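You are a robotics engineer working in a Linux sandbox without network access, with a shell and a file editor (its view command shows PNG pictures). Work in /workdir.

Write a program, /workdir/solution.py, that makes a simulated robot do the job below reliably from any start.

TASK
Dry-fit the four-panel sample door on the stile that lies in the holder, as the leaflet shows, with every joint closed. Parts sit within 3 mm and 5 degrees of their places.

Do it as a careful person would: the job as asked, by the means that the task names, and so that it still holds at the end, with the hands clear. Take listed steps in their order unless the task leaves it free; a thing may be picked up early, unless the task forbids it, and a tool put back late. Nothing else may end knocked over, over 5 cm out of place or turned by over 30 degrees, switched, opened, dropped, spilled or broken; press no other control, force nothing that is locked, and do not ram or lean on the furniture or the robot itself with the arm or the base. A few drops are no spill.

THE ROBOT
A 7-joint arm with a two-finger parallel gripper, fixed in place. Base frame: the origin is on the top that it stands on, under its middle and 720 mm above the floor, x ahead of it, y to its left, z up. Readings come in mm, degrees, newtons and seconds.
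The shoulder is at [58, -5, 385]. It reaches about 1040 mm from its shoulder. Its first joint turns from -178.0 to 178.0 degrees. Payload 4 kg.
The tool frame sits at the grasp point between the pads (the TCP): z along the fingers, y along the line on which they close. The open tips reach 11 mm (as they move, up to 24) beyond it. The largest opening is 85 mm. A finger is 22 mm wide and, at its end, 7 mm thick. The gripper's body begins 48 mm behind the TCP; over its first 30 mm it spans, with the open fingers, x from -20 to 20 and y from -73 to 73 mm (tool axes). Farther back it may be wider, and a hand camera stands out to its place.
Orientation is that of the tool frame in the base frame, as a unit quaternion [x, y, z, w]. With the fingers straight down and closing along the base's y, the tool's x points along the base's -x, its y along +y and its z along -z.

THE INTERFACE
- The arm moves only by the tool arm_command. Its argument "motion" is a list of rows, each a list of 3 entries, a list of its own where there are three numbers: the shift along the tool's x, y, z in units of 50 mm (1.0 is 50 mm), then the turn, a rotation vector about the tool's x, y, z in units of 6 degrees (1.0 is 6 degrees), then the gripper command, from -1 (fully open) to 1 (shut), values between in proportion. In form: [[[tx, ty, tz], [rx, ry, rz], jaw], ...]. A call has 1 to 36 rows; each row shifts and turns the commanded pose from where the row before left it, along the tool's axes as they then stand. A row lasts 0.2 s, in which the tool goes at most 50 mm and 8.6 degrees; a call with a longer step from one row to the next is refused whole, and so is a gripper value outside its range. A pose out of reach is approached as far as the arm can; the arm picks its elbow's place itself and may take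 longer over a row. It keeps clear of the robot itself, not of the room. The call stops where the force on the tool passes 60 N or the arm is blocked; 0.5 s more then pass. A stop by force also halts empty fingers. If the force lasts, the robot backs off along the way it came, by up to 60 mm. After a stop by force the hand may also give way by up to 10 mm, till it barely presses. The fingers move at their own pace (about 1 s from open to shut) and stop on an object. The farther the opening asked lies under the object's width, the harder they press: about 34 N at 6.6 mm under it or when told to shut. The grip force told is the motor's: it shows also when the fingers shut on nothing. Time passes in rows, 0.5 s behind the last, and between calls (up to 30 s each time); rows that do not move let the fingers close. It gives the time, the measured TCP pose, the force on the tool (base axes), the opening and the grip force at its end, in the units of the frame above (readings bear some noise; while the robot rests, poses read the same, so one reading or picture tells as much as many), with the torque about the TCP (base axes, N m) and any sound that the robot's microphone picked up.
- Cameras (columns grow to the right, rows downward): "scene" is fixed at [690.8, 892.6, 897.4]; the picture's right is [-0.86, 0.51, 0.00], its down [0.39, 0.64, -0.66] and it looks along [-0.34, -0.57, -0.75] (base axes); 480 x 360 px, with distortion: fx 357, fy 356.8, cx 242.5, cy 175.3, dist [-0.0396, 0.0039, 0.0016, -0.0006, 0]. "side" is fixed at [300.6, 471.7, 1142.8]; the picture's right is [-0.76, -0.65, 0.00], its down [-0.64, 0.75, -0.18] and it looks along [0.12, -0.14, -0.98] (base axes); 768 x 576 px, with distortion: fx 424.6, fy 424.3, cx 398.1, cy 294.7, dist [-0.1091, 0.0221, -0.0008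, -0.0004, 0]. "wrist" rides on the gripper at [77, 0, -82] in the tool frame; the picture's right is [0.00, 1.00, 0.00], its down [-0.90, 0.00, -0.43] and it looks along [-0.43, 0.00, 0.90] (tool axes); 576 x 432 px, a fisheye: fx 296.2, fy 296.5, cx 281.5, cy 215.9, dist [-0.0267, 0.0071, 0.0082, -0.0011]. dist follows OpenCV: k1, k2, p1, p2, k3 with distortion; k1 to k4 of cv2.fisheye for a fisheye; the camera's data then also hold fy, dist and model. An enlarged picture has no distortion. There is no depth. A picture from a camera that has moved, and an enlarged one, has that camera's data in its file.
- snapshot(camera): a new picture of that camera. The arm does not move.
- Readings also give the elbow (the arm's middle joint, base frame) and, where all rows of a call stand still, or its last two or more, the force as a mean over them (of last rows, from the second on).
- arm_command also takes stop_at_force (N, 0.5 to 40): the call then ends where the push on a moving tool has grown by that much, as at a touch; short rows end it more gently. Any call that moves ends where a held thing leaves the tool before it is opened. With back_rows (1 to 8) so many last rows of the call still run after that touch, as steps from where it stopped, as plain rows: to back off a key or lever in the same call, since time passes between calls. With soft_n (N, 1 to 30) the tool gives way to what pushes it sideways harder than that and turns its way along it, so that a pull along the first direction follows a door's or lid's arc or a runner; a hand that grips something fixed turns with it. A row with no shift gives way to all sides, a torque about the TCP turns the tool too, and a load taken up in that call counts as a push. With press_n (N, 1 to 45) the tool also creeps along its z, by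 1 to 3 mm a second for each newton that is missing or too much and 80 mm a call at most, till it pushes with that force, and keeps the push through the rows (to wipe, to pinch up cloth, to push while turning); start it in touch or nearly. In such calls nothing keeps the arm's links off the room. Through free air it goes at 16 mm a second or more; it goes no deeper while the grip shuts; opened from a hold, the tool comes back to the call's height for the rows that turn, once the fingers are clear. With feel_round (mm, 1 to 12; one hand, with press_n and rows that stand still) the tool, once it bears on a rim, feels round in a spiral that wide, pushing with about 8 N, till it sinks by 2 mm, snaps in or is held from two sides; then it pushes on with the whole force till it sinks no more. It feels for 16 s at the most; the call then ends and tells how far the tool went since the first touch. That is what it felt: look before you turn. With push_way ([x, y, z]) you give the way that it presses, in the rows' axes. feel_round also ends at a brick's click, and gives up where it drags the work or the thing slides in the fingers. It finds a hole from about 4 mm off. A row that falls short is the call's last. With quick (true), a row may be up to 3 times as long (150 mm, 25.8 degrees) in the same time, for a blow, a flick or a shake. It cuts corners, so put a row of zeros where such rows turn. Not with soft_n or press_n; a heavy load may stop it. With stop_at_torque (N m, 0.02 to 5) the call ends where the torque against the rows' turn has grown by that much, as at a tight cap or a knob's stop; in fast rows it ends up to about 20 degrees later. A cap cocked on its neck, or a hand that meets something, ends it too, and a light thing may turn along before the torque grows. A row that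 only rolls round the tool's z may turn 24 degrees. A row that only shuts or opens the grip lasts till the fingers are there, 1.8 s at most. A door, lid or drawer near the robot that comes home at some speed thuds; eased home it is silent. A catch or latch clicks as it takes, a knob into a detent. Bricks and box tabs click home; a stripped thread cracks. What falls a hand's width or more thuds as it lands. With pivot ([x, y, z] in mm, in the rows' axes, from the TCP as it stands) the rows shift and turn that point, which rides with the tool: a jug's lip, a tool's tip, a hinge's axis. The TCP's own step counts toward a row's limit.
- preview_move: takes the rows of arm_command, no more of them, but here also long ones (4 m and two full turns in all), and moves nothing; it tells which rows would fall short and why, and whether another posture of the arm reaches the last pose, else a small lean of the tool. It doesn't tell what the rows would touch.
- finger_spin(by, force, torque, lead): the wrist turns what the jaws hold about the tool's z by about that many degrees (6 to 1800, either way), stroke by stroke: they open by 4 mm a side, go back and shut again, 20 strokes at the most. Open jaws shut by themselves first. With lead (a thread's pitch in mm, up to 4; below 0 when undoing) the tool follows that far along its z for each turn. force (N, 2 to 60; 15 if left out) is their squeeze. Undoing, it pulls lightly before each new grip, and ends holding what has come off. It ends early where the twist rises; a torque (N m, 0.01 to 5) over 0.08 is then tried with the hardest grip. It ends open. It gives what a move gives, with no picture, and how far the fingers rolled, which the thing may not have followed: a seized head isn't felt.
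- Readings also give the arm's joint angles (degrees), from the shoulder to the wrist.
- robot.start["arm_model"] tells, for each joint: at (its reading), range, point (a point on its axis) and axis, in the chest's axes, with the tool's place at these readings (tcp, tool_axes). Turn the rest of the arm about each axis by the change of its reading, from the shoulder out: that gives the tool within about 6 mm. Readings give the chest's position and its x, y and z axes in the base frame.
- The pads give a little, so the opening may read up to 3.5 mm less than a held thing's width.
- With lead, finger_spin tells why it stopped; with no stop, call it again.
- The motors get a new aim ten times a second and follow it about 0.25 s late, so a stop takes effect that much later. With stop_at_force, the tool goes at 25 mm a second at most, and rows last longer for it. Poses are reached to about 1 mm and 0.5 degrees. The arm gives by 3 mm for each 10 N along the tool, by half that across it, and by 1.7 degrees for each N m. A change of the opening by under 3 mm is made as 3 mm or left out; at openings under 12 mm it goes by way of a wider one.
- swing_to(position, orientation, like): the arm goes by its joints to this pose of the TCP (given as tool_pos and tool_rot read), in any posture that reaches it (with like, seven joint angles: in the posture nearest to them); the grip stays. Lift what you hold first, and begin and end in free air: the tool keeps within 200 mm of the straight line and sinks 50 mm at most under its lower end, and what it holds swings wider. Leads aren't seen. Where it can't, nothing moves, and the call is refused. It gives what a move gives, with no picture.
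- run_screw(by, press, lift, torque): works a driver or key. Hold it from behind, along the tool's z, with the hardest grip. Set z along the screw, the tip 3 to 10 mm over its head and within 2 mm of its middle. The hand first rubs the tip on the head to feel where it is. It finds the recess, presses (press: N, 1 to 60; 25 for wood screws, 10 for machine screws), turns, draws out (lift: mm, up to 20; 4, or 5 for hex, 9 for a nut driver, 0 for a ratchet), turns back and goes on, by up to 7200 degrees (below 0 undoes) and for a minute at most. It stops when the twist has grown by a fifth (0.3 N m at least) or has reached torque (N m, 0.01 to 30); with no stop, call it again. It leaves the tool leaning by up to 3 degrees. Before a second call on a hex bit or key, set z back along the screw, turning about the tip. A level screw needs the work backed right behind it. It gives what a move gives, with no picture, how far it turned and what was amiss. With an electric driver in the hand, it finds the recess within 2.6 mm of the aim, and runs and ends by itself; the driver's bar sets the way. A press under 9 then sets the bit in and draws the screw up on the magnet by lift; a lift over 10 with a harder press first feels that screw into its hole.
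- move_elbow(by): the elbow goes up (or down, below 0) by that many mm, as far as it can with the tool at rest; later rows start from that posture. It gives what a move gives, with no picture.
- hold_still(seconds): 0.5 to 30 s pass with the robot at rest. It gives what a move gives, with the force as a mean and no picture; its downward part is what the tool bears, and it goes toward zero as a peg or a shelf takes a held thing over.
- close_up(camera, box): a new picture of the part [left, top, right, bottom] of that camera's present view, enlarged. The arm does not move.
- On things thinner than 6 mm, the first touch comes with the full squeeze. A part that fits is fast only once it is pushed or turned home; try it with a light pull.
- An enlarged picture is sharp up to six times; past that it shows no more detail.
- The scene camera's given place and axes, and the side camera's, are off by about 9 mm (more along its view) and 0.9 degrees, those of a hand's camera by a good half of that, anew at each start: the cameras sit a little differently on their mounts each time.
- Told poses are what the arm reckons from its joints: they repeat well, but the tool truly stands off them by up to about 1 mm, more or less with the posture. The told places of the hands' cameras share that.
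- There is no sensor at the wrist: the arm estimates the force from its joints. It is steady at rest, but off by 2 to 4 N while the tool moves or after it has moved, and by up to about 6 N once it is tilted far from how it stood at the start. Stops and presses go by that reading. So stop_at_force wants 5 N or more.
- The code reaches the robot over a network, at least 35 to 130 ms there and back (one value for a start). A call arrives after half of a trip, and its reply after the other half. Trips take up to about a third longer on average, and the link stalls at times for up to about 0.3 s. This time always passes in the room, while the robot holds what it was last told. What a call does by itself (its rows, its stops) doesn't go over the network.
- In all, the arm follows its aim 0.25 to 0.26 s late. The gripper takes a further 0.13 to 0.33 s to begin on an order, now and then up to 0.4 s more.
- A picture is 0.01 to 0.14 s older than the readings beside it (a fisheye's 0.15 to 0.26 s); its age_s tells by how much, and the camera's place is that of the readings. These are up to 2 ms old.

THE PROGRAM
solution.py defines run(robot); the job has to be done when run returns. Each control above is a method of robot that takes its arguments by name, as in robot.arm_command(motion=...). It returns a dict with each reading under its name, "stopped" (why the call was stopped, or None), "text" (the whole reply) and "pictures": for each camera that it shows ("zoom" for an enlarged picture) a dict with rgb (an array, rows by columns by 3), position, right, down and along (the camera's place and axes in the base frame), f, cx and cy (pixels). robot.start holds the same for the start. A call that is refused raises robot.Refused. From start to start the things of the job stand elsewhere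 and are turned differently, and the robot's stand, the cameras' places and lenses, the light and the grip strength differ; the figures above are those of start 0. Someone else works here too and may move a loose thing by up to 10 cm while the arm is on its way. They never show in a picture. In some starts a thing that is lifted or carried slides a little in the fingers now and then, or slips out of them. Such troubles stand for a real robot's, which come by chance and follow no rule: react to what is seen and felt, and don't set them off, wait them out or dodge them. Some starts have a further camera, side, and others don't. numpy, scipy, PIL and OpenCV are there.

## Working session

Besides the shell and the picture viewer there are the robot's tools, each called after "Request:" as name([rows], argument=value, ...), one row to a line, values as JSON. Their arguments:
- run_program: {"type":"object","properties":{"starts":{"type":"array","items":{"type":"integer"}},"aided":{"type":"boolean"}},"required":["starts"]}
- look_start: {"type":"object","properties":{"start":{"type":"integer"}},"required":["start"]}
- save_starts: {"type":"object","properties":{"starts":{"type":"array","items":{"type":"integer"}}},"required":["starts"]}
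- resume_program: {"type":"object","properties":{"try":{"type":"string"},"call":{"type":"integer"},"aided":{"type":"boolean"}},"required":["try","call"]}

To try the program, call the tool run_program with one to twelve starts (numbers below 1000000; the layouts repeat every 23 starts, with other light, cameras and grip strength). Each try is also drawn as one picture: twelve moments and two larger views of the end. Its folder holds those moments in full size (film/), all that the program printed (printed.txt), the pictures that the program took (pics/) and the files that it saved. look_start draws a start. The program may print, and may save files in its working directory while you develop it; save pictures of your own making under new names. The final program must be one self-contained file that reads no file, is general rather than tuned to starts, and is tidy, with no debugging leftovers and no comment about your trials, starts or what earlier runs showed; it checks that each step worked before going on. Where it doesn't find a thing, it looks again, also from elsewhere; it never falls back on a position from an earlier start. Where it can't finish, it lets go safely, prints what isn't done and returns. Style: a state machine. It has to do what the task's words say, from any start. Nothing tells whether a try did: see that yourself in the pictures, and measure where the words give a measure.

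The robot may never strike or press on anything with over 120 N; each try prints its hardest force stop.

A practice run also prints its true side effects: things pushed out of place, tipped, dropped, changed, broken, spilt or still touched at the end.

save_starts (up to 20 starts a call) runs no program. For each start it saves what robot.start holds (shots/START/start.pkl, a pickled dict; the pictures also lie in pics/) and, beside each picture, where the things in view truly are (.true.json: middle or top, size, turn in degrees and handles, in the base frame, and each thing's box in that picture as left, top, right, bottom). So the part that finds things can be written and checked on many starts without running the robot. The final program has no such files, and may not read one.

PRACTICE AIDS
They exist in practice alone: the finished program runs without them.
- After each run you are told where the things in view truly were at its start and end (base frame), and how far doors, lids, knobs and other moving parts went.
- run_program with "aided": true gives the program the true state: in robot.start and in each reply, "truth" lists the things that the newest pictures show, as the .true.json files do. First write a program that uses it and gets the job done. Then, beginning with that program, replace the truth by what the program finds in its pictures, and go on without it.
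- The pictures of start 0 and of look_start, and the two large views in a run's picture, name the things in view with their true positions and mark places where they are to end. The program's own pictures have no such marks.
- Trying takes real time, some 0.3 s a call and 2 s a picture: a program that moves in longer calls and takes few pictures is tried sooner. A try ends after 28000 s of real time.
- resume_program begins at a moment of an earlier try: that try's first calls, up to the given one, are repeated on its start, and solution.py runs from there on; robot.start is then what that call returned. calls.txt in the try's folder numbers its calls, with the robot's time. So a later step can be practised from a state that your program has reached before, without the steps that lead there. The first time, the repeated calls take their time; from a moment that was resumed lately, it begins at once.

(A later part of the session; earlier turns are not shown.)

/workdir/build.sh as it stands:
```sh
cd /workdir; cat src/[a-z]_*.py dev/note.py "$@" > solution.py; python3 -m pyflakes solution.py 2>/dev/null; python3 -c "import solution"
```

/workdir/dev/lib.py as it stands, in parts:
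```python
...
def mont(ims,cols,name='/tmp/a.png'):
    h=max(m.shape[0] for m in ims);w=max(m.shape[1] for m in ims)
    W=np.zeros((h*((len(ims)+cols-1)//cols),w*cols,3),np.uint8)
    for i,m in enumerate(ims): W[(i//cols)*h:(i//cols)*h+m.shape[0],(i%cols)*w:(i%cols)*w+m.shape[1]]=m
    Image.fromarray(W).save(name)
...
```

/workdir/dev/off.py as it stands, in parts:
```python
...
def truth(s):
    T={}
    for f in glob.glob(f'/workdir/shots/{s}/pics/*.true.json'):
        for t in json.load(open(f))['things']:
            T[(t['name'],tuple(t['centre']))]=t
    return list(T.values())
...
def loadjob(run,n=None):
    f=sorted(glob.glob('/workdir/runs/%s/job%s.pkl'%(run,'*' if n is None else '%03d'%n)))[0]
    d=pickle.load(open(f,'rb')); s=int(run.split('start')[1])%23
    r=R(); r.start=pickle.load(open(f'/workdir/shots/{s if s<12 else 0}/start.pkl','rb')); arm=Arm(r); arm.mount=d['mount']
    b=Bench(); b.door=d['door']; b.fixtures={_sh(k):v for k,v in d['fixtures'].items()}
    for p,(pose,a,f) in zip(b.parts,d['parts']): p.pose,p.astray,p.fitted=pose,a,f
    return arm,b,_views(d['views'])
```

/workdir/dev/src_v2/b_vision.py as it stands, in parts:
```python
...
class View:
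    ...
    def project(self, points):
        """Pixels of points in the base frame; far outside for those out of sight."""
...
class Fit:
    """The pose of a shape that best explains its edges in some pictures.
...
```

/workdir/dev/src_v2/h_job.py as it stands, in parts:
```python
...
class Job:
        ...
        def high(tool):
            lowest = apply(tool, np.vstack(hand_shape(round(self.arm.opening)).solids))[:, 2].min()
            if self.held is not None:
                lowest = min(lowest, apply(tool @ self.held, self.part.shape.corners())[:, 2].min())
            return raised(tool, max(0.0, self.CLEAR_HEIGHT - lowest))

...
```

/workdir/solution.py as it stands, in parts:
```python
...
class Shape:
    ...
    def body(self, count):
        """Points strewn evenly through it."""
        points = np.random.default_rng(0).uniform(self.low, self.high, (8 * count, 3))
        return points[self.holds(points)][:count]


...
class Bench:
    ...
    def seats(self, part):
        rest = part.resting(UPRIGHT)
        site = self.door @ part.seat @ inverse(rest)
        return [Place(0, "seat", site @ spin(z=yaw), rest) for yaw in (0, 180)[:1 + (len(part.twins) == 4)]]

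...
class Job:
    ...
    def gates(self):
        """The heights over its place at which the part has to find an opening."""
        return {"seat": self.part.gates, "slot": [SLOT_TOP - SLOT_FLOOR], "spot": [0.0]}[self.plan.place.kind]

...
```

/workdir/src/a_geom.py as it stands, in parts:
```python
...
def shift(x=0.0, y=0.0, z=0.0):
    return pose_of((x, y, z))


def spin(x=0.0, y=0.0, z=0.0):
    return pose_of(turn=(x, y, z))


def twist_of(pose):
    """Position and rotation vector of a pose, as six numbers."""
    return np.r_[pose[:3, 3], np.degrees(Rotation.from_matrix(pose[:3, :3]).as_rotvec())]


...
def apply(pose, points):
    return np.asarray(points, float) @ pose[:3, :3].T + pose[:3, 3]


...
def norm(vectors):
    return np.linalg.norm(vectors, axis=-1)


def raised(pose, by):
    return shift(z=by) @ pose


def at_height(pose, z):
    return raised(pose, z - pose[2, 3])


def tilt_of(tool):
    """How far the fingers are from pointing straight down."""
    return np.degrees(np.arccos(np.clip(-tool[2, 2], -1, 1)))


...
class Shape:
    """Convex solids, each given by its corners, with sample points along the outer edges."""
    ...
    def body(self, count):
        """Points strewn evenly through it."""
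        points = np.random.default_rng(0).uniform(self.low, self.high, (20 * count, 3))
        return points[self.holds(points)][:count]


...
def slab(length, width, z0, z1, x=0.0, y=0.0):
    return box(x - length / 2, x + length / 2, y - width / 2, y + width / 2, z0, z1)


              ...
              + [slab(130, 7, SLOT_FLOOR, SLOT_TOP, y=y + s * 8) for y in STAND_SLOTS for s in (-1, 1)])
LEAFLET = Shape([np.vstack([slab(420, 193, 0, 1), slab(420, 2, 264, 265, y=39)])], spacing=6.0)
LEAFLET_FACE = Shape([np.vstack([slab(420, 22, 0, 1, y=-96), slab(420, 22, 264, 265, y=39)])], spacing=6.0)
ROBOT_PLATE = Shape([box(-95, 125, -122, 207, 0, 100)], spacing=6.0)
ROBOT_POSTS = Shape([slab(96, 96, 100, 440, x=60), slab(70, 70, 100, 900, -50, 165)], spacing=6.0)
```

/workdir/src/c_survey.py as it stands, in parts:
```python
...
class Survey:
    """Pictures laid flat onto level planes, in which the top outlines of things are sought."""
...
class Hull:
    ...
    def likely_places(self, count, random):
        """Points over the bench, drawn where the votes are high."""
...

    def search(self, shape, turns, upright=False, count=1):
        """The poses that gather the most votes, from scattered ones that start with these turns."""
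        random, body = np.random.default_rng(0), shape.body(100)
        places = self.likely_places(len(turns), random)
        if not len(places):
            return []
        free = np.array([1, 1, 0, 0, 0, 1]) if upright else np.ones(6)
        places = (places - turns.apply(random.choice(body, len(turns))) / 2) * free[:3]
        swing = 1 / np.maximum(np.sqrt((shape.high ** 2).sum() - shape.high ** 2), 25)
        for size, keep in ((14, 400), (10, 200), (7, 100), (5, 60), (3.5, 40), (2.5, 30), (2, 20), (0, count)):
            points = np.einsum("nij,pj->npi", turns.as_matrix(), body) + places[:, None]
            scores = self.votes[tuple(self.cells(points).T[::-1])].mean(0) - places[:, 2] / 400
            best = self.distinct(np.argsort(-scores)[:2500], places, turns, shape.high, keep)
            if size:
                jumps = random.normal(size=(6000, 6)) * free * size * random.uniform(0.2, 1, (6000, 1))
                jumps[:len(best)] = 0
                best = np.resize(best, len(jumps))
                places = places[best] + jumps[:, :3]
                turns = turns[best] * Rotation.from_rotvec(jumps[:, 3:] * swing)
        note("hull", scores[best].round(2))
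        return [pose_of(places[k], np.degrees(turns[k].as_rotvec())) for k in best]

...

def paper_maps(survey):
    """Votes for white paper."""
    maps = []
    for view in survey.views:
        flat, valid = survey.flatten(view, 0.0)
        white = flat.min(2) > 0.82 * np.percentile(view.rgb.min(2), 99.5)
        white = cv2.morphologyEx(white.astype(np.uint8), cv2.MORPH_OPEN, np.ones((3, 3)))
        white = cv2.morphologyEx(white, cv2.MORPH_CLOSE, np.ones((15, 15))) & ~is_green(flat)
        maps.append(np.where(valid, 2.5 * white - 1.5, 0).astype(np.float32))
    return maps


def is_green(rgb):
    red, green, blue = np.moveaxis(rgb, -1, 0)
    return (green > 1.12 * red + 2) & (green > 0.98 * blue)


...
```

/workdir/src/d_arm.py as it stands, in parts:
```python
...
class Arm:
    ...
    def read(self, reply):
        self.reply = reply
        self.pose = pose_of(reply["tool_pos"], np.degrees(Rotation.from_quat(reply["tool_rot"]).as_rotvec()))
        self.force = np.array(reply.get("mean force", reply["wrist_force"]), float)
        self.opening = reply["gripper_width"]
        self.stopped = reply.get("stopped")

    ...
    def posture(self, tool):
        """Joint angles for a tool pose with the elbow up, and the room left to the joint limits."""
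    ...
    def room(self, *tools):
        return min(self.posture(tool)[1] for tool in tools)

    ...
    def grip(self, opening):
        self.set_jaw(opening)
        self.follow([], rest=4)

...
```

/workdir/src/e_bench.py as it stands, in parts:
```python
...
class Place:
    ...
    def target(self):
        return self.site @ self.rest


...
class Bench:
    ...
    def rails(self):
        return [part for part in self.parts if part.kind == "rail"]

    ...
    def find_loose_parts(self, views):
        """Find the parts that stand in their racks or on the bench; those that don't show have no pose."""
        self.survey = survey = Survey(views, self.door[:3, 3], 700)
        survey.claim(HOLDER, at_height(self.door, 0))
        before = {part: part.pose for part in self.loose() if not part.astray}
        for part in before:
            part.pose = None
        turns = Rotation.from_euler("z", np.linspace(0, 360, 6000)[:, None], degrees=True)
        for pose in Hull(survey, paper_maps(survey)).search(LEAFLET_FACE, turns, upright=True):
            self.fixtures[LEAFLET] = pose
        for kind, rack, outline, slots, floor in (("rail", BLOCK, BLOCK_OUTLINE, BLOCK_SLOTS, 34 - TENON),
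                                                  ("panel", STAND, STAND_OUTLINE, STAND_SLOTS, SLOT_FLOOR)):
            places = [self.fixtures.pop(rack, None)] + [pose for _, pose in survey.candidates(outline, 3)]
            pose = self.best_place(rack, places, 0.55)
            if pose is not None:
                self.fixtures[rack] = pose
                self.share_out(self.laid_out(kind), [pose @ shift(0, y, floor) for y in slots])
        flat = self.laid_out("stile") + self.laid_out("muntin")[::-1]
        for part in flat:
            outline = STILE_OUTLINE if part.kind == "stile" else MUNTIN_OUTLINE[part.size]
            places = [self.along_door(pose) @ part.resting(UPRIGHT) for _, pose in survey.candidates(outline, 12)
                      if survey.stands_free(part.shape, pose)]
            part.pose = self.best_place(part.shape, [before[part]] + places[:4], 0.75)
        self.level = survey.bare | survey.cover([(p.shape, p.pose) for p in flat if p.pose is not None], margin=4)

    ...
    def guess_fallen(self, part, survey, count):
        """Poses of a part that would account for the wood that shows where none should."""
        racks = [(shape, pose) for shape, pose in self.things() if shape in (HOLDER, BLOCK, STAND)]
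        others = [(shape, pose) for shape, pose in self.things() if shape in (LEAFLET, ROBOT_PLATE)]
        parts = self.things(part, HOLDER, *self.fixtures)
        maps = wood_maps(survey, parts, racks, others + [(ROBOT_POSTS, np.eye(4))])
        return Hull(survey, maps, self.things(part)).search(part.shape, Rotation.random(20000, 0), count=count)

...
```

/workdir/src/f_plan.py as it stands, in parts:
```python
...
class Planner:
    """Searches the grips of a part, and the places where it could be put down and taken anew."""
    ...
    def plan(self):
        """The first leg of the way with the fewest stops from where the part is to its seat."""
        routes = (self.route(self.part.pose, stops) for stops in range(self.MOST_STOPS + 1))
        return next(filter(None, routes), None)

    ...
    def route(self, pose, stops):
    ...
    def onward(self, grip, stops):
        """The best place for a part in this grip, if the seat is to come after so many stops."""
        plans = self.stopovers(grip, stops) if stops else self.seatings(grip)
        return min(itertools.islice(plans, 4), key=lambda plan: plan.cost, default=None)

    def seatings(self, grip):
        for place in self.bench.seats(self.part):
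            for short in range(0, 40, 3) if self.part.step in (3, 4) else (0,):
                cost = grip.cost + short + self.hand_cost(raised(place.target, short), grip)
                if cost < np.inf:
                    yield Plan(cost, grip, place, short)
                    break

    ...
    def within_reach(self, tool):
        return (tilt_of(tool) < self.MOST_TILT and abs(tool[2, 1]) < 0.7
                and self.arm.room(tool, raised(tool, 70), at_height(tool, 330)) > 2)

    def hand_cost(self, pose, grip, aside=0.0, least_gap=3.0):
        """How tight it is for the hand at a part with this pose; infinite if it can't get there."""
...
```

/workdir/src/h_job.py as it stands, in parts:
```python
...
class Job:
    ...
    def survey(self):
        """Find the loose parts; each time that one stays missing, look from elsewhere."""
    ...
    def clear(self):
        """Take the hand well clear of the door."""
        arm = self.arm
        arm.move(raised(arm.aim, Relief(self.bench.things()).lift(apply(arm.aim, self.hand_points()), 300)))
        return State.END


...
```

View /tmp/a.png

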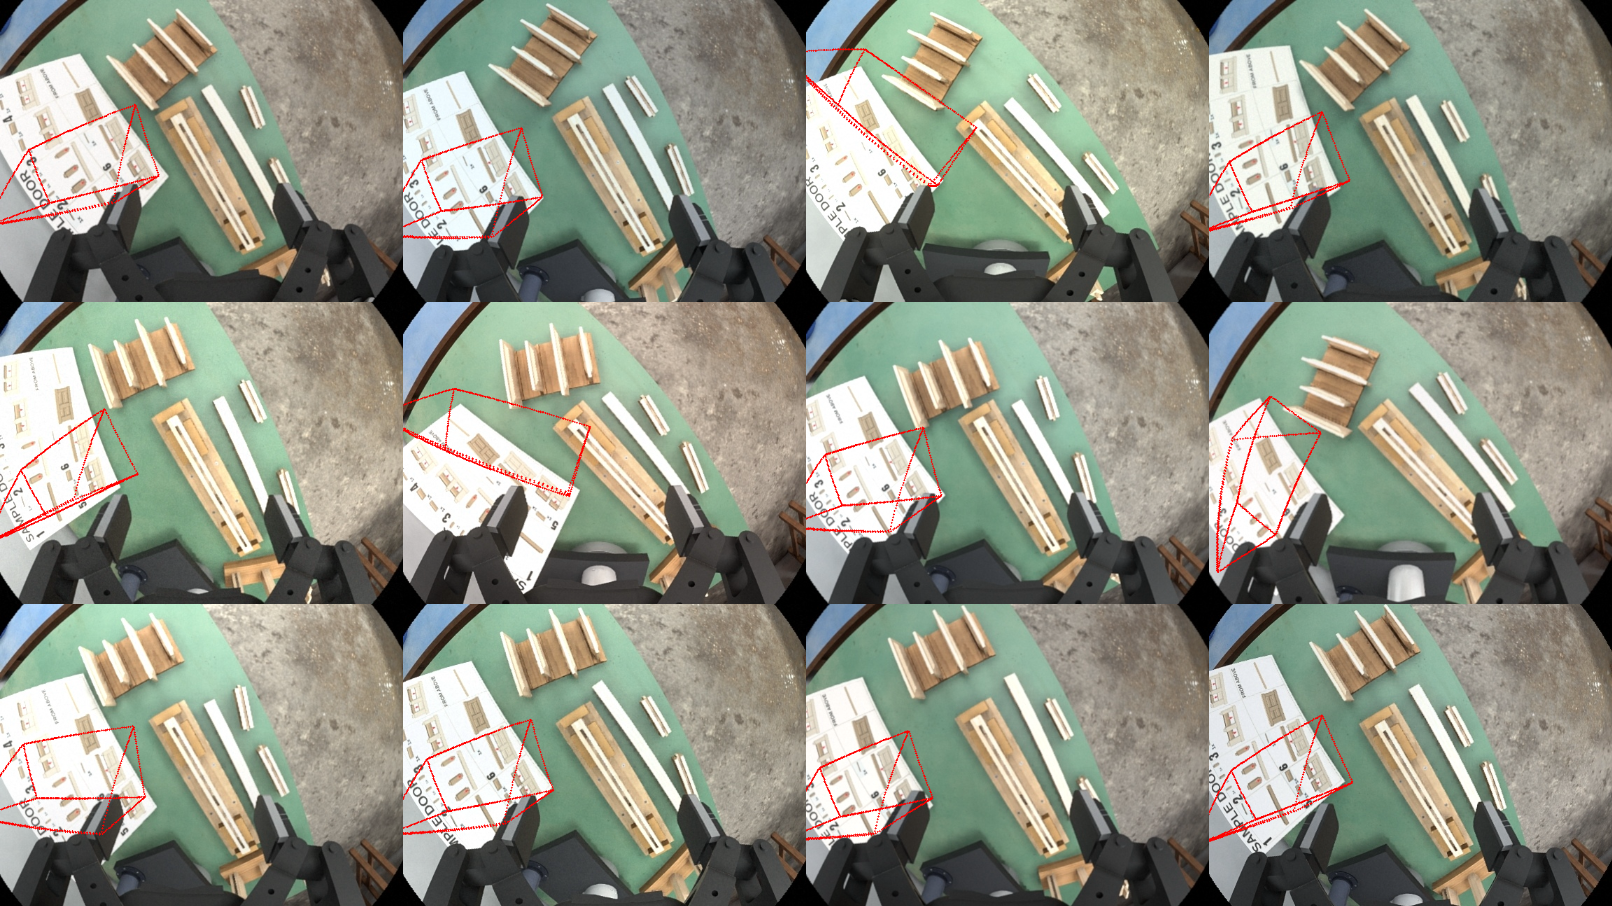

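```bash
cd /workdir; cat > dev/t18.py <<'E'
exec(open('/workdir/dev/off.py').read())
if __name__=='__main__':
  ims=[]
  for s in (1,4,8):
    arm,b,V=loadjob('018_start%d'%s)
    t=[t for t in truth(s) if t['name']=='leaflet'][0]; print(t)
    p=shift(*t['centre'][:2])@spin(z=t['yaw'])
    sh=Shape([np.vstack([slab(420, 193, 0, 1), slab(420, 2, 264, 265, y=96)])], spacing=6.0)
    for v in V[1:4]:
        im=v.rgb.astype(np.uint8).copy()
        for uv in v.project(apply(p,sh.points)): cv2.circle(im,tuple(np.rint(uv).astype(int)),1,(255,0,0),-1)
        ims.append(im)
  mont(ims,3)
E
python3 dev/t18.py
```

```text
{'name': 'leaflet', 'centre': [-27.0, 541.0, 133.0], 'size': [420.0, 193.0, 265.0], 'yaw': 93.0, 'tilt': 0, 'foot_top_z': [0.0, 265.0], 'box': [295, 101, 447, 262]}
{'name': 'leaflet', 'centre': [-18.0, 617.0, 133.0], 'size': [420.0, 193.0, 265.0], 'yaw': 80.0, 'tilt': 0, 'foot_top_z': [0.0, 265.0], 'box': [329, 115, 493, 317]}
{'name': 'leaflet', 'centre': [17.0, 509.0, 133.0], 'size': [420.0, 193.0, 265.0], 'yaw': 89.0, 'tilt': 0, 'foot_top_z': [0.0, 265.0], 'box': [131, 40, 268, 185]}
```

View /tmp/a.png

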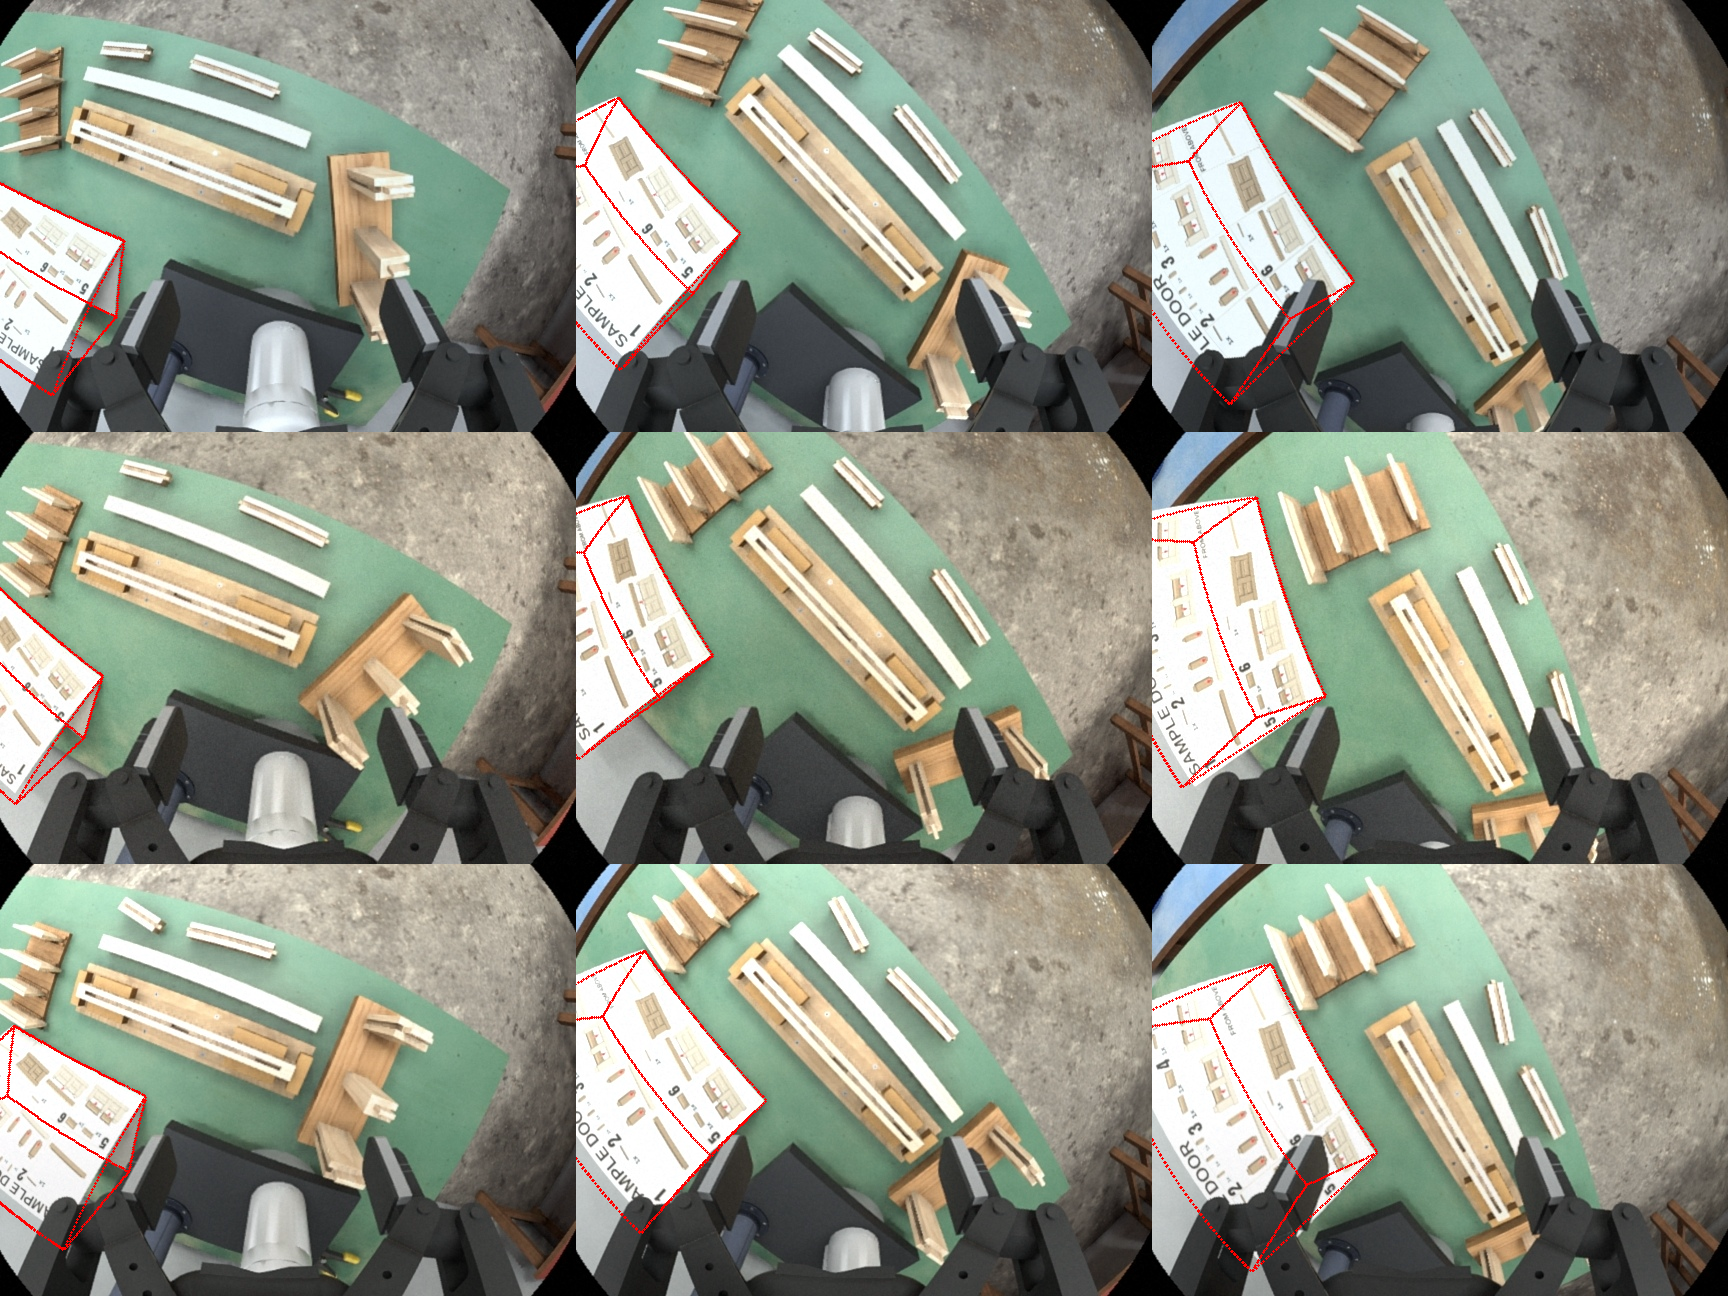

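```bash
cd /workdir; python3 - <<'E'
s=open('src/a_geom.py').read()
s=s.replace('''LEAFLET = Shape([np.vstack([slab(420, 193, 0, 1), slab(420, 2, 264, 265, y=39)])], spacing=6.0)
LEAFLET_FACE = Shape([np.vstack([slab(420, 22, 0, 1, y=-96), slab(420, 22, 264, 265, y=39)])], spacing=6.0)
''','''LEAFLET = Shape([np.vstack([slab(420, 193, 0, 1), slab(420, 2, 264, 265, y=95.5)])], spacing=6.0)
''')
s=s.replace("(20 * count, 3))","(8 * count, 3))")
open('src/a_geom.py','w').write(s)
s=open('src/c_survey.py').read()
i=s.index('def paper_maps'); j=s.index('def is_green')
s=s[:i]+'''def find_leaflet(survey):
    """The pose of the leaflet in which its face covers the most white, and the least else, in the pictures."""
    random, maps = np.random.default_rng(0), []
    for view in survey.views:
        white = (view.rgb.min(2) > 0.82 * np.percentile(view.rgb.min(2), 99.5)).astype(np.uint8)
        white = cv2.morphologyEx(white, cv2.MORPH_OPEN, np.ones((3, 3)))
        white = cv2.morphologyEx(white, cv2.MORPH_CLOSE, np.ones((21, 21))) & ~is_green(view.rgb)
        maps.append(np.pad(view.clear() * (2.0 * white - 1), 1))
    across, up = random.uniform(-1, 1, (2, 150))
    face = np.column_stack([across, up, (1 + up) / 2]) * LEAFLET.high
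    cloud = np.column_stack([random.choice(survey.grid[survey.bench], 3000), random.uniform(0, 360, 3000)])
    for size, keep in ((30, 60), (15, 20), (7, 5), (3, 1), (0, 1)):
        turns = Rotation.from_euler("z", cloud[:, 2:], degrees=True)
        points = np.einsum("nij,pj->npi", turns.as_matrix(), face) + (cloud * (1, 1, 0))[:, None]
        normals, scores = turns.apply((0, -LEAFLET.high[2], 2 * LEAFLET.high[1])), 0
        for view, votes in zip(survey.views, maps):
            rays = view.pose[:3, 3] - points
            area = np.maximum((rays * normals[:, None]).sum(2), 0) / norm(rays) ** 3
            pixels = np.clip(view.project(points) + 1, 0, view.size + 1).astype(int)
            scores = scores + (area * votes[pixels[..., 1], pixels[..., 0]]).sum(1)
        best = cloud[np.argsort(-scores)[:keep]]
        cloud = np.resize(best, (600, 3)) + size * random.normal(size=(600, 3)) * (1, 1, 0.3)
    return shift(*best[0, :2]) @ spin(z=best[0, 2])


'''+s[j:]
s=s.replace('''    def search(self, shape, turns, upright=False, count=1):
        """The poses that gather the most votes, from scattered ones that start with these turns."""
        random, body = np.random.default_rng(0), shape.body(100)
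        places = self.likely_places(len(turns), random)
        if not len(places):
            return []
        free = np.array([1, 1, 0, 0, 0, 1]) if upright else np.ones(6)
        places = (places - turns.apply(random.choice(body, len(turns))) / 2) * free[:3]
''','''    def search(self, shape, count):
        """The poses of a shape that gather the most votes."""
        random, body, turns = np.random.default_rng(0), shape.body(100), Rotation.random(20000, 0)
        places = self.likely_places(len(turns), random)
        if not len(places):
            return []
        places -= turns.apply(random.choice(body, len(turns))) / 2
''').replace("* free * size","* size")
open('src/c_survey.py','w').write(s)
s=open('src/e_bench.py').read()
i=s.index('        turns = Rotation.from_euler("z"'); j=s.index('        for kind, rack, outline')
s=s[:i]+"        self.fixtures[LEAFLET] = find_leaflet(survey)\n"+s[j:]
s=s.replace("search(part.shape, Rotation.random(20000, 0), count=count)","search(part.shape, count)")
open('src/e_bench.py','w').write(s)
E
cat > dev/t18.py <<'E'
exec(open('/workdir/dev/off.py').read())
if __name__=='__main__':
  ims=[]
  for s in range(12):
    arm,b,V=loadjob('018_start%d'%s); S=Survey(V,b.door[:3,3],700)
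    t0=time.time()
    p=find_leaflet(S)
    print(s,twist_of(p).round(),[(t['centre'],t['yaw']) for t in truth(s) if t['name']=='leaflet'],round(time.time()-t0,1))
    v=V[3]; im=v.rgb.astype(np.uint8).copy()
    for uv in v.project(apply(p,LEAFLET.points)): cv2.circle(im,tuple(np.rint(uv).astype(int)),1,(255,0,0),-1)
    ims.append(cv2.resize(im,None,fx=.6,fy=.6))
  mont(ims,4)
E
python3 dev/t18.py
```

```text
0 [ 50. 556.   0.   0.   0.  94.] [] 0.7
1 [-11. 544.   0.   0.   0.  93.] [([-27.0, 541.0, 133.0], 93.0)] 0.7
2 [393. 376.   0.   0.   0.  37.] [] 0.7
3 [ 27. 596.   0.   0.   0.  81.] [] 0.8
4 [ -2. 614.   0.   0.   0.  80.] [([-18.0, 617.0, 133.0], 80.0)] 0.8
5 [315. 286.   0.   0.   0.  55.] [] 0.8
6 [-36. 558.   0.   0.   0.  92.] [] 0.8
7 [297. 397.   0.   0.   0.  32.] [] 0.8
8 [ 39. 511.   0.   0.   0.  77.] [([17.0, 509.0, 133.0], 89.0)] 0.8
9 [ 29. 537.   0.   0.   0.  91.] [] 0.7
10 [-59. 551.   0.   0.   0.  85.] [] 0.7
11 [ 17. 609.   0.   0.   0.  95.] [([0.0, 608.0, 133.0], 91.0)] 0.7
```

View /tmp/a.png

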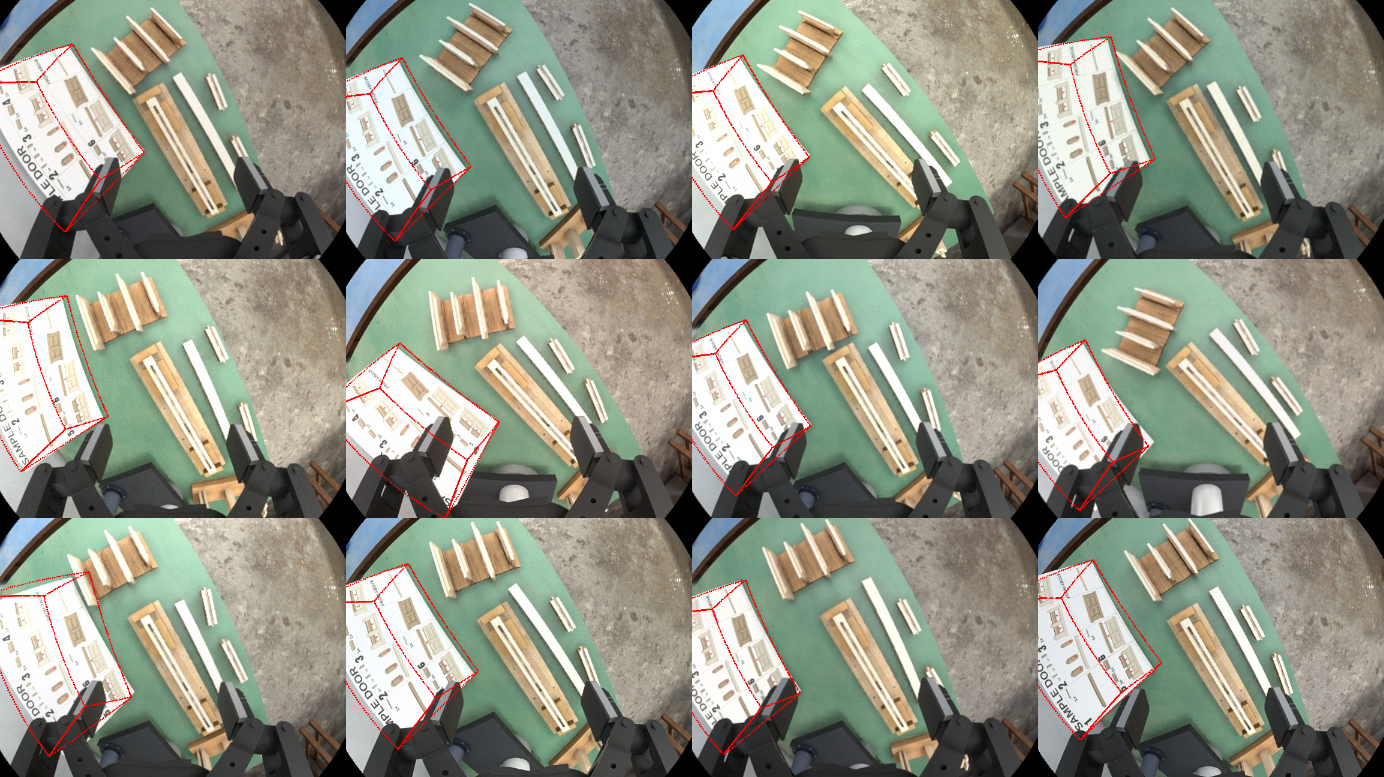

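```bash
cd /workdir; python3 - <<'E'
s=open('src/c_survey.py').read()
s=s.replace("np.ones((21, 21))) & ~is_green(view.rgb)","np.ones((13, 13))) & ~is_green(view.rgb)")
s=s.replace("    return shift(*best[0, :2]) @ spin(z=best[0, 2])\n","    return Fit(survey.views, LEAFLET, shift(*best[0, :2]) @ spin(z=best[0, 2]), (12, 12, 0.5, 0.1, 0.1, 4)).pose\n")
open('src/c_survey.py','w').write(s)
E
python3 dev/t18.py
cat > dev/t16.py <<'E'
exec(open('/workdir/dev/off.py').read())
if __name__=='__main__':
  for s in map(int,sys.argv[1:]):
    arm,b,V=loadjob('018_start%d'%s); t0=time.time(); b.find_loose_parts(V)
    print(s,'survey %.1f s'%(time.time()-t0))
    for part in sorted(b.parts,key=lambda p:(p.step,-p.seat[0,3] if p.kind=='rail' else 0)):
        if part.pose is None: print('   ',part.name,'missing'); part.fitted=True; part.pose=b.door@part.seat; continue
        t0=time.time(); P=Planner(arm,b,part); plan=P.route(part.pose,0)
        if plan is None: print('   ',part.name,'NO PLAN')
        elif plan.cost>12+plan.short or plan.grip.cost>9 or plan.aside: print('   %-22s cost %5.1f grip %4.1f tilt %2.0f at %s aside %d short %2d  rooms %3.0f %3.0f  %.1f s'%(part.name,plan.cost,plan.grip.cost,tilt_of(plan.grip.pose),plan.grip.pose[:3,3].round(),plan.aside,plan.short,arm.room(plan.source@plan.grip.pose),arm.room(plan.place.target@plan.grip.pose),time.time()-t0))
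        part.fitted=True; part.pose=b.door@part.seat
E
python3 dev/t16.py 0 1 2 3 4 5 6 7 8 9 10 11
```

```text
0 [ 44. 556.   0.  -0.   0.  97.] [] 1.0
1 [-30. 545.   0.  -0.  -0.  93.] [([-27.0, 541.0, 133.0], 93.0)] 0.9
2 [395. 384.   0.   0.  -0.  40.] [] 0.9
3 [ 11. 599.   0.  -0.   0.  80.] [] 0.9
4 [-20. 620.   0.  -0.   0.  80.] [([-18.0, 617.0, 133.0], 80.0)] 0.9
5 [310. 293.   1.  -0.   0.  58.] [] 0.8
6 [-41. 557.   1.  -0.   0.  95.] [] 0.8
7 [297. 389.   0.  -0.  -0.  38.] [] 0.8
8 [ 16. 511.   1.  -0.   0.  89.] [([17.0, 509.0, 133.0], 89.0)] 0.8
9 [ 13. 536.   0.  -0.   0.  91.] [] 0.8
10 [-64. 555.   0.  -0.   0.  89.] [] 0.8
11 [ -2. 613.   0.  -0.   0.  91.] [([0.0, 608.0, 133.0], 91.0)] 0.8
0 survey 8.7 s
   long panel (step 3)    cost  19.8 grip  9.0 tilt 30 at [33.  0. 24.] aside 0 short  0  rooms   3  10  2.4 s
1 survey 9.3 s
   long panel (step 3)    cost  17.3 grip  9.0 tilt 30 at [33.  0. 24.] aside 0 short  0  rooms  10  10  2.3 s
2 survey 8.2 s
   long panel (step 3)    cost  15.5 grip  9.0 tilt 30 at [33.  0. 24.] aside 0 short  0  rooms  15   8  2.5 s
3 survey 9.5 s
    short panel (step 3) NO PLAN
   long panel (step 3)    cost  19.6 grip  9.0 tilt 30 at [33.  0. 24.] aside 0 short  0  rooms   4   9  2.4 s
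4 survey 9.4 s
   long panel (step 3)    cost  19.0 grip  6.7 tilt 20 at [16.  0. 26.] aside 0 short  6  rooms  12  12  1.9 s
5 survey 8.7 s
   short panel (step 3)   cost  44.9 grip  3.1 tilt 15 at [18.  0. 26.] aside 0 short 27  rooms   4   1  0.4 s
   long panel (step 3)    cost  27.0 grip  4.2 tilt 10 at [-4.  0. 27.] aside 0 short 15  rooms   8  13  1.3 s
6 survey 9.0 s
7 survey 9.5 s
   long panel (step 3)    cost  13.6 grip  9.0 tilt 30 at [33.  0. 24.] aside 0 short  0  rooms  26   8  2.0 s
8 survey 12.4 s
   long panel (step 3)    cost  19.5 grip  6.7 tilt 20 at [16.  0. 26.] aside 0 short  6  rooms  11  12  1.6 s
9 survey 10.9 s
   long panel (step 3)    cost  21.1 grip  6.7 tilt 20 at [16.  0. 26.] aside 0 short  6  rooms   7  12  1.3 s
10 survey 10.9 s
   long panel (step 3)    cost  18.8 grip  6.7 tilt 20 at [16.  0. 26.] aside 0 short  6  rooms  13  12  1.4 s
11 survey 10.5 s
   long panel (step 3)    cost  18.8 grip  6.7 tilt 20 at [16.  0. 26.] aside 0 short  6  rooms  13  12  2.3 s
```

```bash
cd /workdir; cat > dev/t19.py <<'E'
exec(open('/workdir/dev/off.py').read())
for s in map(int,sys.argv[1:]):
    arm,b,V=loadjob('018_start%d'%s); b.find_loose_parts(V)
    for p in b.rails(): p.fitted=True; p.pose=b.door@p.seat
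    for part in b.parts[3:4]+b.parts[7:8]:
      print(part.name,twist_of(part.pose).round())
    part=b.parts[3]
    P=Planner(arm,b,part)
    for g in P.fitting_grips:
      for tw in part.twins[::2]:
        src=part.pose@tw; tool=src@g.pose
        on=P.onward(g,0)
        if on: print(twist_of(g.pose).round(),round(tilt_of(tool)),'onward',on and (round(on.cost),on.short),'reach',round(arm.room(tool)),round(arm.room(raised(tool,70))),round(arm.room(at_height(tool,330))),arm.posture(tool)[0].round(),P.hand_cost(src,g,0,1))
E
python3 dev/t19.py 3
```

```text
short panel (step 3) [371. 653.  43.   1.   1. 104.]
short panel (step 5) [255. 622.  45.  -0.  -0. 104.]
[  0.   0.  27. 180.   0.   0.] 1 onward (46, 39) reach -4 -7 -22 [64. 83.  0. 18. -1. 80. 40.] inf
[  0.   0.  27. 180.   0.   0.] 1 onward (46, 39) reach -4 -7 -22 [  64.   83.    0.   18.   -1.   80. -140.] inf
[ -0.  -0.  27.   0. 180.   0.] 1 onward (46, 39) reach -4 -7 -22 [  64.   83.    0.   18.   -1.   80. -140.] inf
[ -0.  -0.  27.   0. 180.   0.] 1 onward (46, 39) reach -4 -7 -22 [64. 83.  0. 18. -1. 80. 40.] inf
[ 15.   0.  27. 180.   0.   0.] 1 onward (43, 36) reach -22 -22 -22 [65. 90.  0.  0. -1. 90. 39.] inf
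[ 15.   0.  27. 180.   0.   0.] 1 onward (43, 36) reach 5 3 -22 [  63.   79.    0.   27.   -1.   74. -139.] inf
[-15.  -0.  27.   0. 180.   0.] 1 onward (43, 36) reach 5 3 -22 [  63.   79.    0.   27.   -1.   74. -139.] inf
[-15.  -0.  27.   0. 180.   0.] 1 onward (43, 36) reach -22 -22 -22 [65. 90.  0.  0. -1. 90. 39.] inf
[ 24.   0.  27. 180.   0.   0.] 1 onward (44, 36) reach -22 -22 -22 [65. 90.  0.  0. -1. 90. 39.] inf
[ 24.   0.  27. 180.   0.   0.] 1 onward (44, 36) reach 10 8 -22 [  63.   77.    0.   32.   -1.   72. -138.] inf
[-24.   0.  27.   0. 180.   0.] 1 onward (44, 36) reach 10 8 -22 [  63.   77.    0.   32.   -1.   72. -138.] inf
[-24.   0.  27.   0. 180.   0.] 1 onward (44, 36) reach -22 -22 -22 [65. 90.  0.  0. -1. 90. 39.] inf
[ 11.   0.  27. 179.  -0.  16.] 10 onward (31, 24) reach 17 16 -22 [62. 74.  0. 39. -8. 60. 46.] inf
[ 11.   0.  27. 179.  -0.  16.] 10 onward (31, 24) reach -22 -22 -22 [  66.   91.    0.    0.    6.   98. -142.] inf
[ -11.   -0.   27.   -0. -170.   -0.] 10 onward (31, 24) reach -22 -22 -22 [  66.   91.    0.    0.    6.   98. -142.] inf
[ -11.   -0.   27.   -0. -170.   -0.] 10 onward (31, 24) reach 17 16 -22 [62. 74.  0. 39. -8. 60. 46.] inf
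[ 20.   0.  27. 179.  -0.  16.] 10 onward (31, 24) reach 14 12 -22 [62. 76.  0. 36. -8. 62. 45.] inf
[ 20.   0.  27. 179.  -0.  16.] 10 onward (31, 24) reach -22 -22 -22 [  66.   91.    0.    0.    6.   98. -141.] inf
[ -20.   -0.   27.   -0. -170.   -0.] 10 onward (31, 24) reach -22 -22 -22 [  66.   91.    0.    0.    6.   98. -141.] inf
[ -20.   -0.   27.   -0. -170.   -0.] 10 onward (31, 24) reach 14 12 -22 [62. 76.  0. 36. -8. 62. 45.] inf
[ 27.   0.  27. 179.  -0.  16.] 10 onward (32, 24) reach 11 9 -22 [63. 77.  0. 33. -8. 64. 45.] inf
[ 27.   0.  27. 179.  -0.  16.] 10 onward (32, 24) reach -22 -22 -22 [  66.   91.    0.    0.    6.   97. -141.] inf
[ -27.    0.   27.   -0. -170.   -0.] 10 onward (32, 24) reach -22 -22 -22 [  66.   91.    0.    0.    6.   97. -141.] inf
[ -27.    0.   27.   -0. -170.   -0.] 10 onward (32, 24) reach 11 9 -22 [63. 77.  0. 33. -8. 64. 45.] inf
[ 18.   0.  26. 178.  -0.  23.] 15 onward (33, 27) reach 23 22 0 [ 61.  72.   0.  45. -14.  53.  51.] inf
[ 18.   0.  26. 178.  -0.  23.] 15 onward (33, 27) reach -22 -22 -22 [  67.   91.    0.    0.    9.  101. -142.] inf
[ -18.   -0.   26.   -0. -165.   -0.] 15 onward (33, 27) reach -22 -22 -22 [  67.   91.    0.    0.    9.  101. -142.] inf
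[ -18.   -0.   26.   -0. -165.   -0.] 15 onward (33, 27) reach 23 22 0 [ 61.  72.   0.  45. -14.  53.  51.] inf
[ 25.   0.  26. 178.  -0.  23.] 15 onward (27, 21) reach 21 20 -5 [ 61.  73.   0.  43. -13.  54.  50.] inf
[ 25.   0.  26. 178.  -0.  23.] 15 onward (27, 21) reach -22 -22 -22 [  67.   91.    0.    0.    9.  101. -142.] inf
[ -25.    0.   26.   -0. -165.   -0.] 15 onward (27, 21) reach -22 -22 -22 [  67.   91.    0.    0.    9.  101. -142.] inf
[ -25.    0.   26.   -0. -165.   -0.] 15 onward (27, 21) reach 21 20 -5 [ 61.  73.   0.  43. -13.  54.  50.] inf
```

```bash
cd /workdir; python3 - <<'E'
s=open('src/f_plan.py').read()
s=s.replace("self.arm.room(tool, raised(tool, 70), at_height(tool, 330)) > 2)","self.arm.room(tool, raised(tool, 70), raised(tool, 140)) > 2)")
s=s.replace('''        for place in self.bench.seats(self.part):
            for short''','''        for place in self.bench.seats(self.part):
            if self.arm.room(raised(place.target, self.part.gates[0] + 30) @ grip.pose) < 2:
                continue
            for short''')
open('src/f_plan.py','w').write(s)
E
python3 dev/t16.py 3 5 0; sh build.sh; grep -c note solution.py
```

```text
3 survey 8.8 s
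   long panel (step 3)    cost  19.2 grip  6.7 tilt 20 at [16.  0. 26.] aside 0 short  6  rooms  12  12  2.3 s
5 survey 9.3 s
   short panel (step 3)   cost  44.9 grip  3.1 tilt 15 at [18.  0. 26.] aside 0 short 27  rooms   4   1  0.4 s
   long panel (step 3)    cost  27.0 grip  4.2 tilt 10 at [-4.  0. 27.] aside 0 short 15  rooms   8  13  1.1 s
0 survey 9.6 s
   long panel (step 3)    cost  18.3 grip  6.7 tilt 20 at [16.  0. 26.] aside 0 short  6  rooms  15  12  2.6 s
21
```

Request:
run_program(starts=[1,4])

```text
start 1: the program crashed; ended at 217 s after 136 calls; force stops 0; side effects: pd panel short0 is still touched; picture: runs/019_start1/film.png
truly, at the start (base frame, mm): door stile middle [369.0, 289.0, 20.0], turned 91.0 degrees; wide door rail middle [181.0, -120.0, 104.0], turned 118.0 degrees; lock rail middle [357.0, -25.0, 104.0], turned 118.0 degrees; narrow door rail middle [269.0, -72.0, 104.0], turned 118.0 degrees; short raised panel middle [363.0, 677.0, 47.0], turned 113.0 degrees; short raised panel middle [253.0, 629.0, 47.0], turned 113.0 degrees; short muntin middle [423.0, 445.0, 15.0], turned 96.0 degrees; long raised panel middle [308.0, 653.0, 47.0], turned 113.0 degrees; long raised panel middle [198.0, 606.0, 47.0], turned 113.0 degrees; long muntin middle [431.0, 228.0, 15.0], turned 89.0 degrees; door stile middle [265.0, 270.0, 32.0], turned 90.0 degrees; leaflet middle [-27.0, 541.0, 133.0], turned 93.0 degrees; panel stand middle [280.0, 641.0, 10.0], turned 113.0 degrees
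truly, at the end (base frame, mm): door stile middle [369.0, 289.0, 20.0], turned 91.0 degrees; wide door rail middle [266.0, 101.0, 122.0], turned 90.0 degrees; lock rail middle [266.0, 256.0, 122.0], turned 90.0 degrees; narrow door rail middle [266.0, 451.0, 122.0], turned 90.0 degrees; short raised panel middle [266.0, 179.0, 218.0], turned -90.0 degrees; short raised panel middle [253.0, 629.0, 47.0], turned 113.0 degrees; short muntin middle [423.0, 445.0, 15.0], turned 96.0 degrees; long raised panel middle [308.0, 653.0, 47.0], turned 113.0 degrees; long raised panel middle [198.0, 606.0, 47.0], turned 113.0 degrees; long muntin middle [431.0, 228.0, 15.0], turned 89.0 degrees; door stile middle [265.0, 271.0, 32.0], turned 90.0 degrees; rail block middle [269.0, -72.0, 17.0], turned 118.0 degrees
Traceback (most recent call last):
  File "solution.py", line 1974, in run
    Job(robot).run()
    ~~~~~~~~~~~~~~^^
  File "solution.py", line 1519, in run
    state = getattr(self, state.name.lower())()
  File "solution.py", line 1820, in enter
    entered = steering.enter_square(gates) if part.tenoned else steering.enter_corner_first(gates)
                                                                ~~~~~~~~~~~~~~~~~~~~~~~~~~~^^^^^^^
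  File "solution.py", line 1470, in enter_corner_first
    for depth in (2, 6) * (gates[-1] < shoulder):
                 ~~~~~~~^~~~~~~~~~~~~~~~~~~~~~~~
TypeError: can't multiply sequence by non-int of type 'numpy.bool'

start 4: the program crashed; ended at 232 s after 148 calls; force stops 0; side effects: pd panel short0 is still touched; picture: runs/019_start4/film.png
truly, at the start (base frame, mm): door stile middle [367.0, 257.0, 20.0], turned 88.0 degrees; wide door rail middle [178.0, -50.0, 104.0], turned 68.0 degrees; lock rail middle [364.0, -125.0, 104.0], turned 68.0 degrees; narrow door rail middle [271.0, -88.0, 104.0], turned 68.0 degrees; short raised panel middle [355.0, 624.0, 47.0], turned 82.0 degrees; short raised panel middle [237.0, 641.0, 47.0], turned 82.0 degrees; short muntin middle [448.0, 425.0, 15.0], turned 88.0 degrees; long raised panel middle [296.0, 633.0, 47.0], turned 82.0 degrees; long raised panel middle [177.0, 650.0, 47.0], turned 82.0 degrees; long muntin middle [438.0, 151.0, 15.0], turned 87.0 degrees; door stile middle [265.0, 270.0, 32.0], turned 90.0 degrees; leaflet middle [-18.0, 617.0, 133.0], turned 80.0 degrees
truly, at the end (base frame, mm): door stile middle [367.0, 257.0, 20.0], turned 88.0 degrees; wide door rail middle [266.0, 100.0, 122.0], turned 90.0 degrees; lock rail middle [266.0, 255.0, 122.0], turned 90.0 degrees; narrow door rail middle [266.0, 450.0, 122.0], turned 90.0 degrees; short raised panel middle [266.0, 177.0, 218.0], turned -90.0 degrees; short raised panel middle [237.0, 641.0, 47.0], turned 82.0 degrees; short muntin middle [448.0, 425.0, 15.0], turned 88.0 degrees; long raised panel middle [296.0, 633.0, 47.0], turned 82.0 degrees; long raised panel middle [177.0, 650.0, 47.0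], turned 82.0 degrees; long muntin middle [438.0, 151.0, 15.0], turned 87.0 degrees; door stile middle [265.0, 270.0, 32.0], turned 90.0 degrees; rail block middle [271.0, -88.0, 17.0], turned 68.0 degrees
Traceback (most recent call last):
  File "solution.py", line 1974, in run
    Job(robot).run()
    ~~~~~~~~~~~~~~^^
  File "solution.py", line 1519, in run
    state = getattr(self, state.name.lower())()
  File "solution.py", line 1820, in enter
    entered = steering.enter_square(gates) if part.tenoned else steering.enter_corner_first(gates)
                                                                ~~~~~~~~~~~~~~~~~~~~~~~~~~~^^^^^^^
  File "solution.py", line 1470, in enter_corner_first
    for depth in (2, 6) * (gates[-1] < shoulder):
                 ~~~~~~~^~~~~~~~~~~~~~~~~~~~~~~~
TypeError: can't multiply sequence by non-int of type 'numpy.bool'
```

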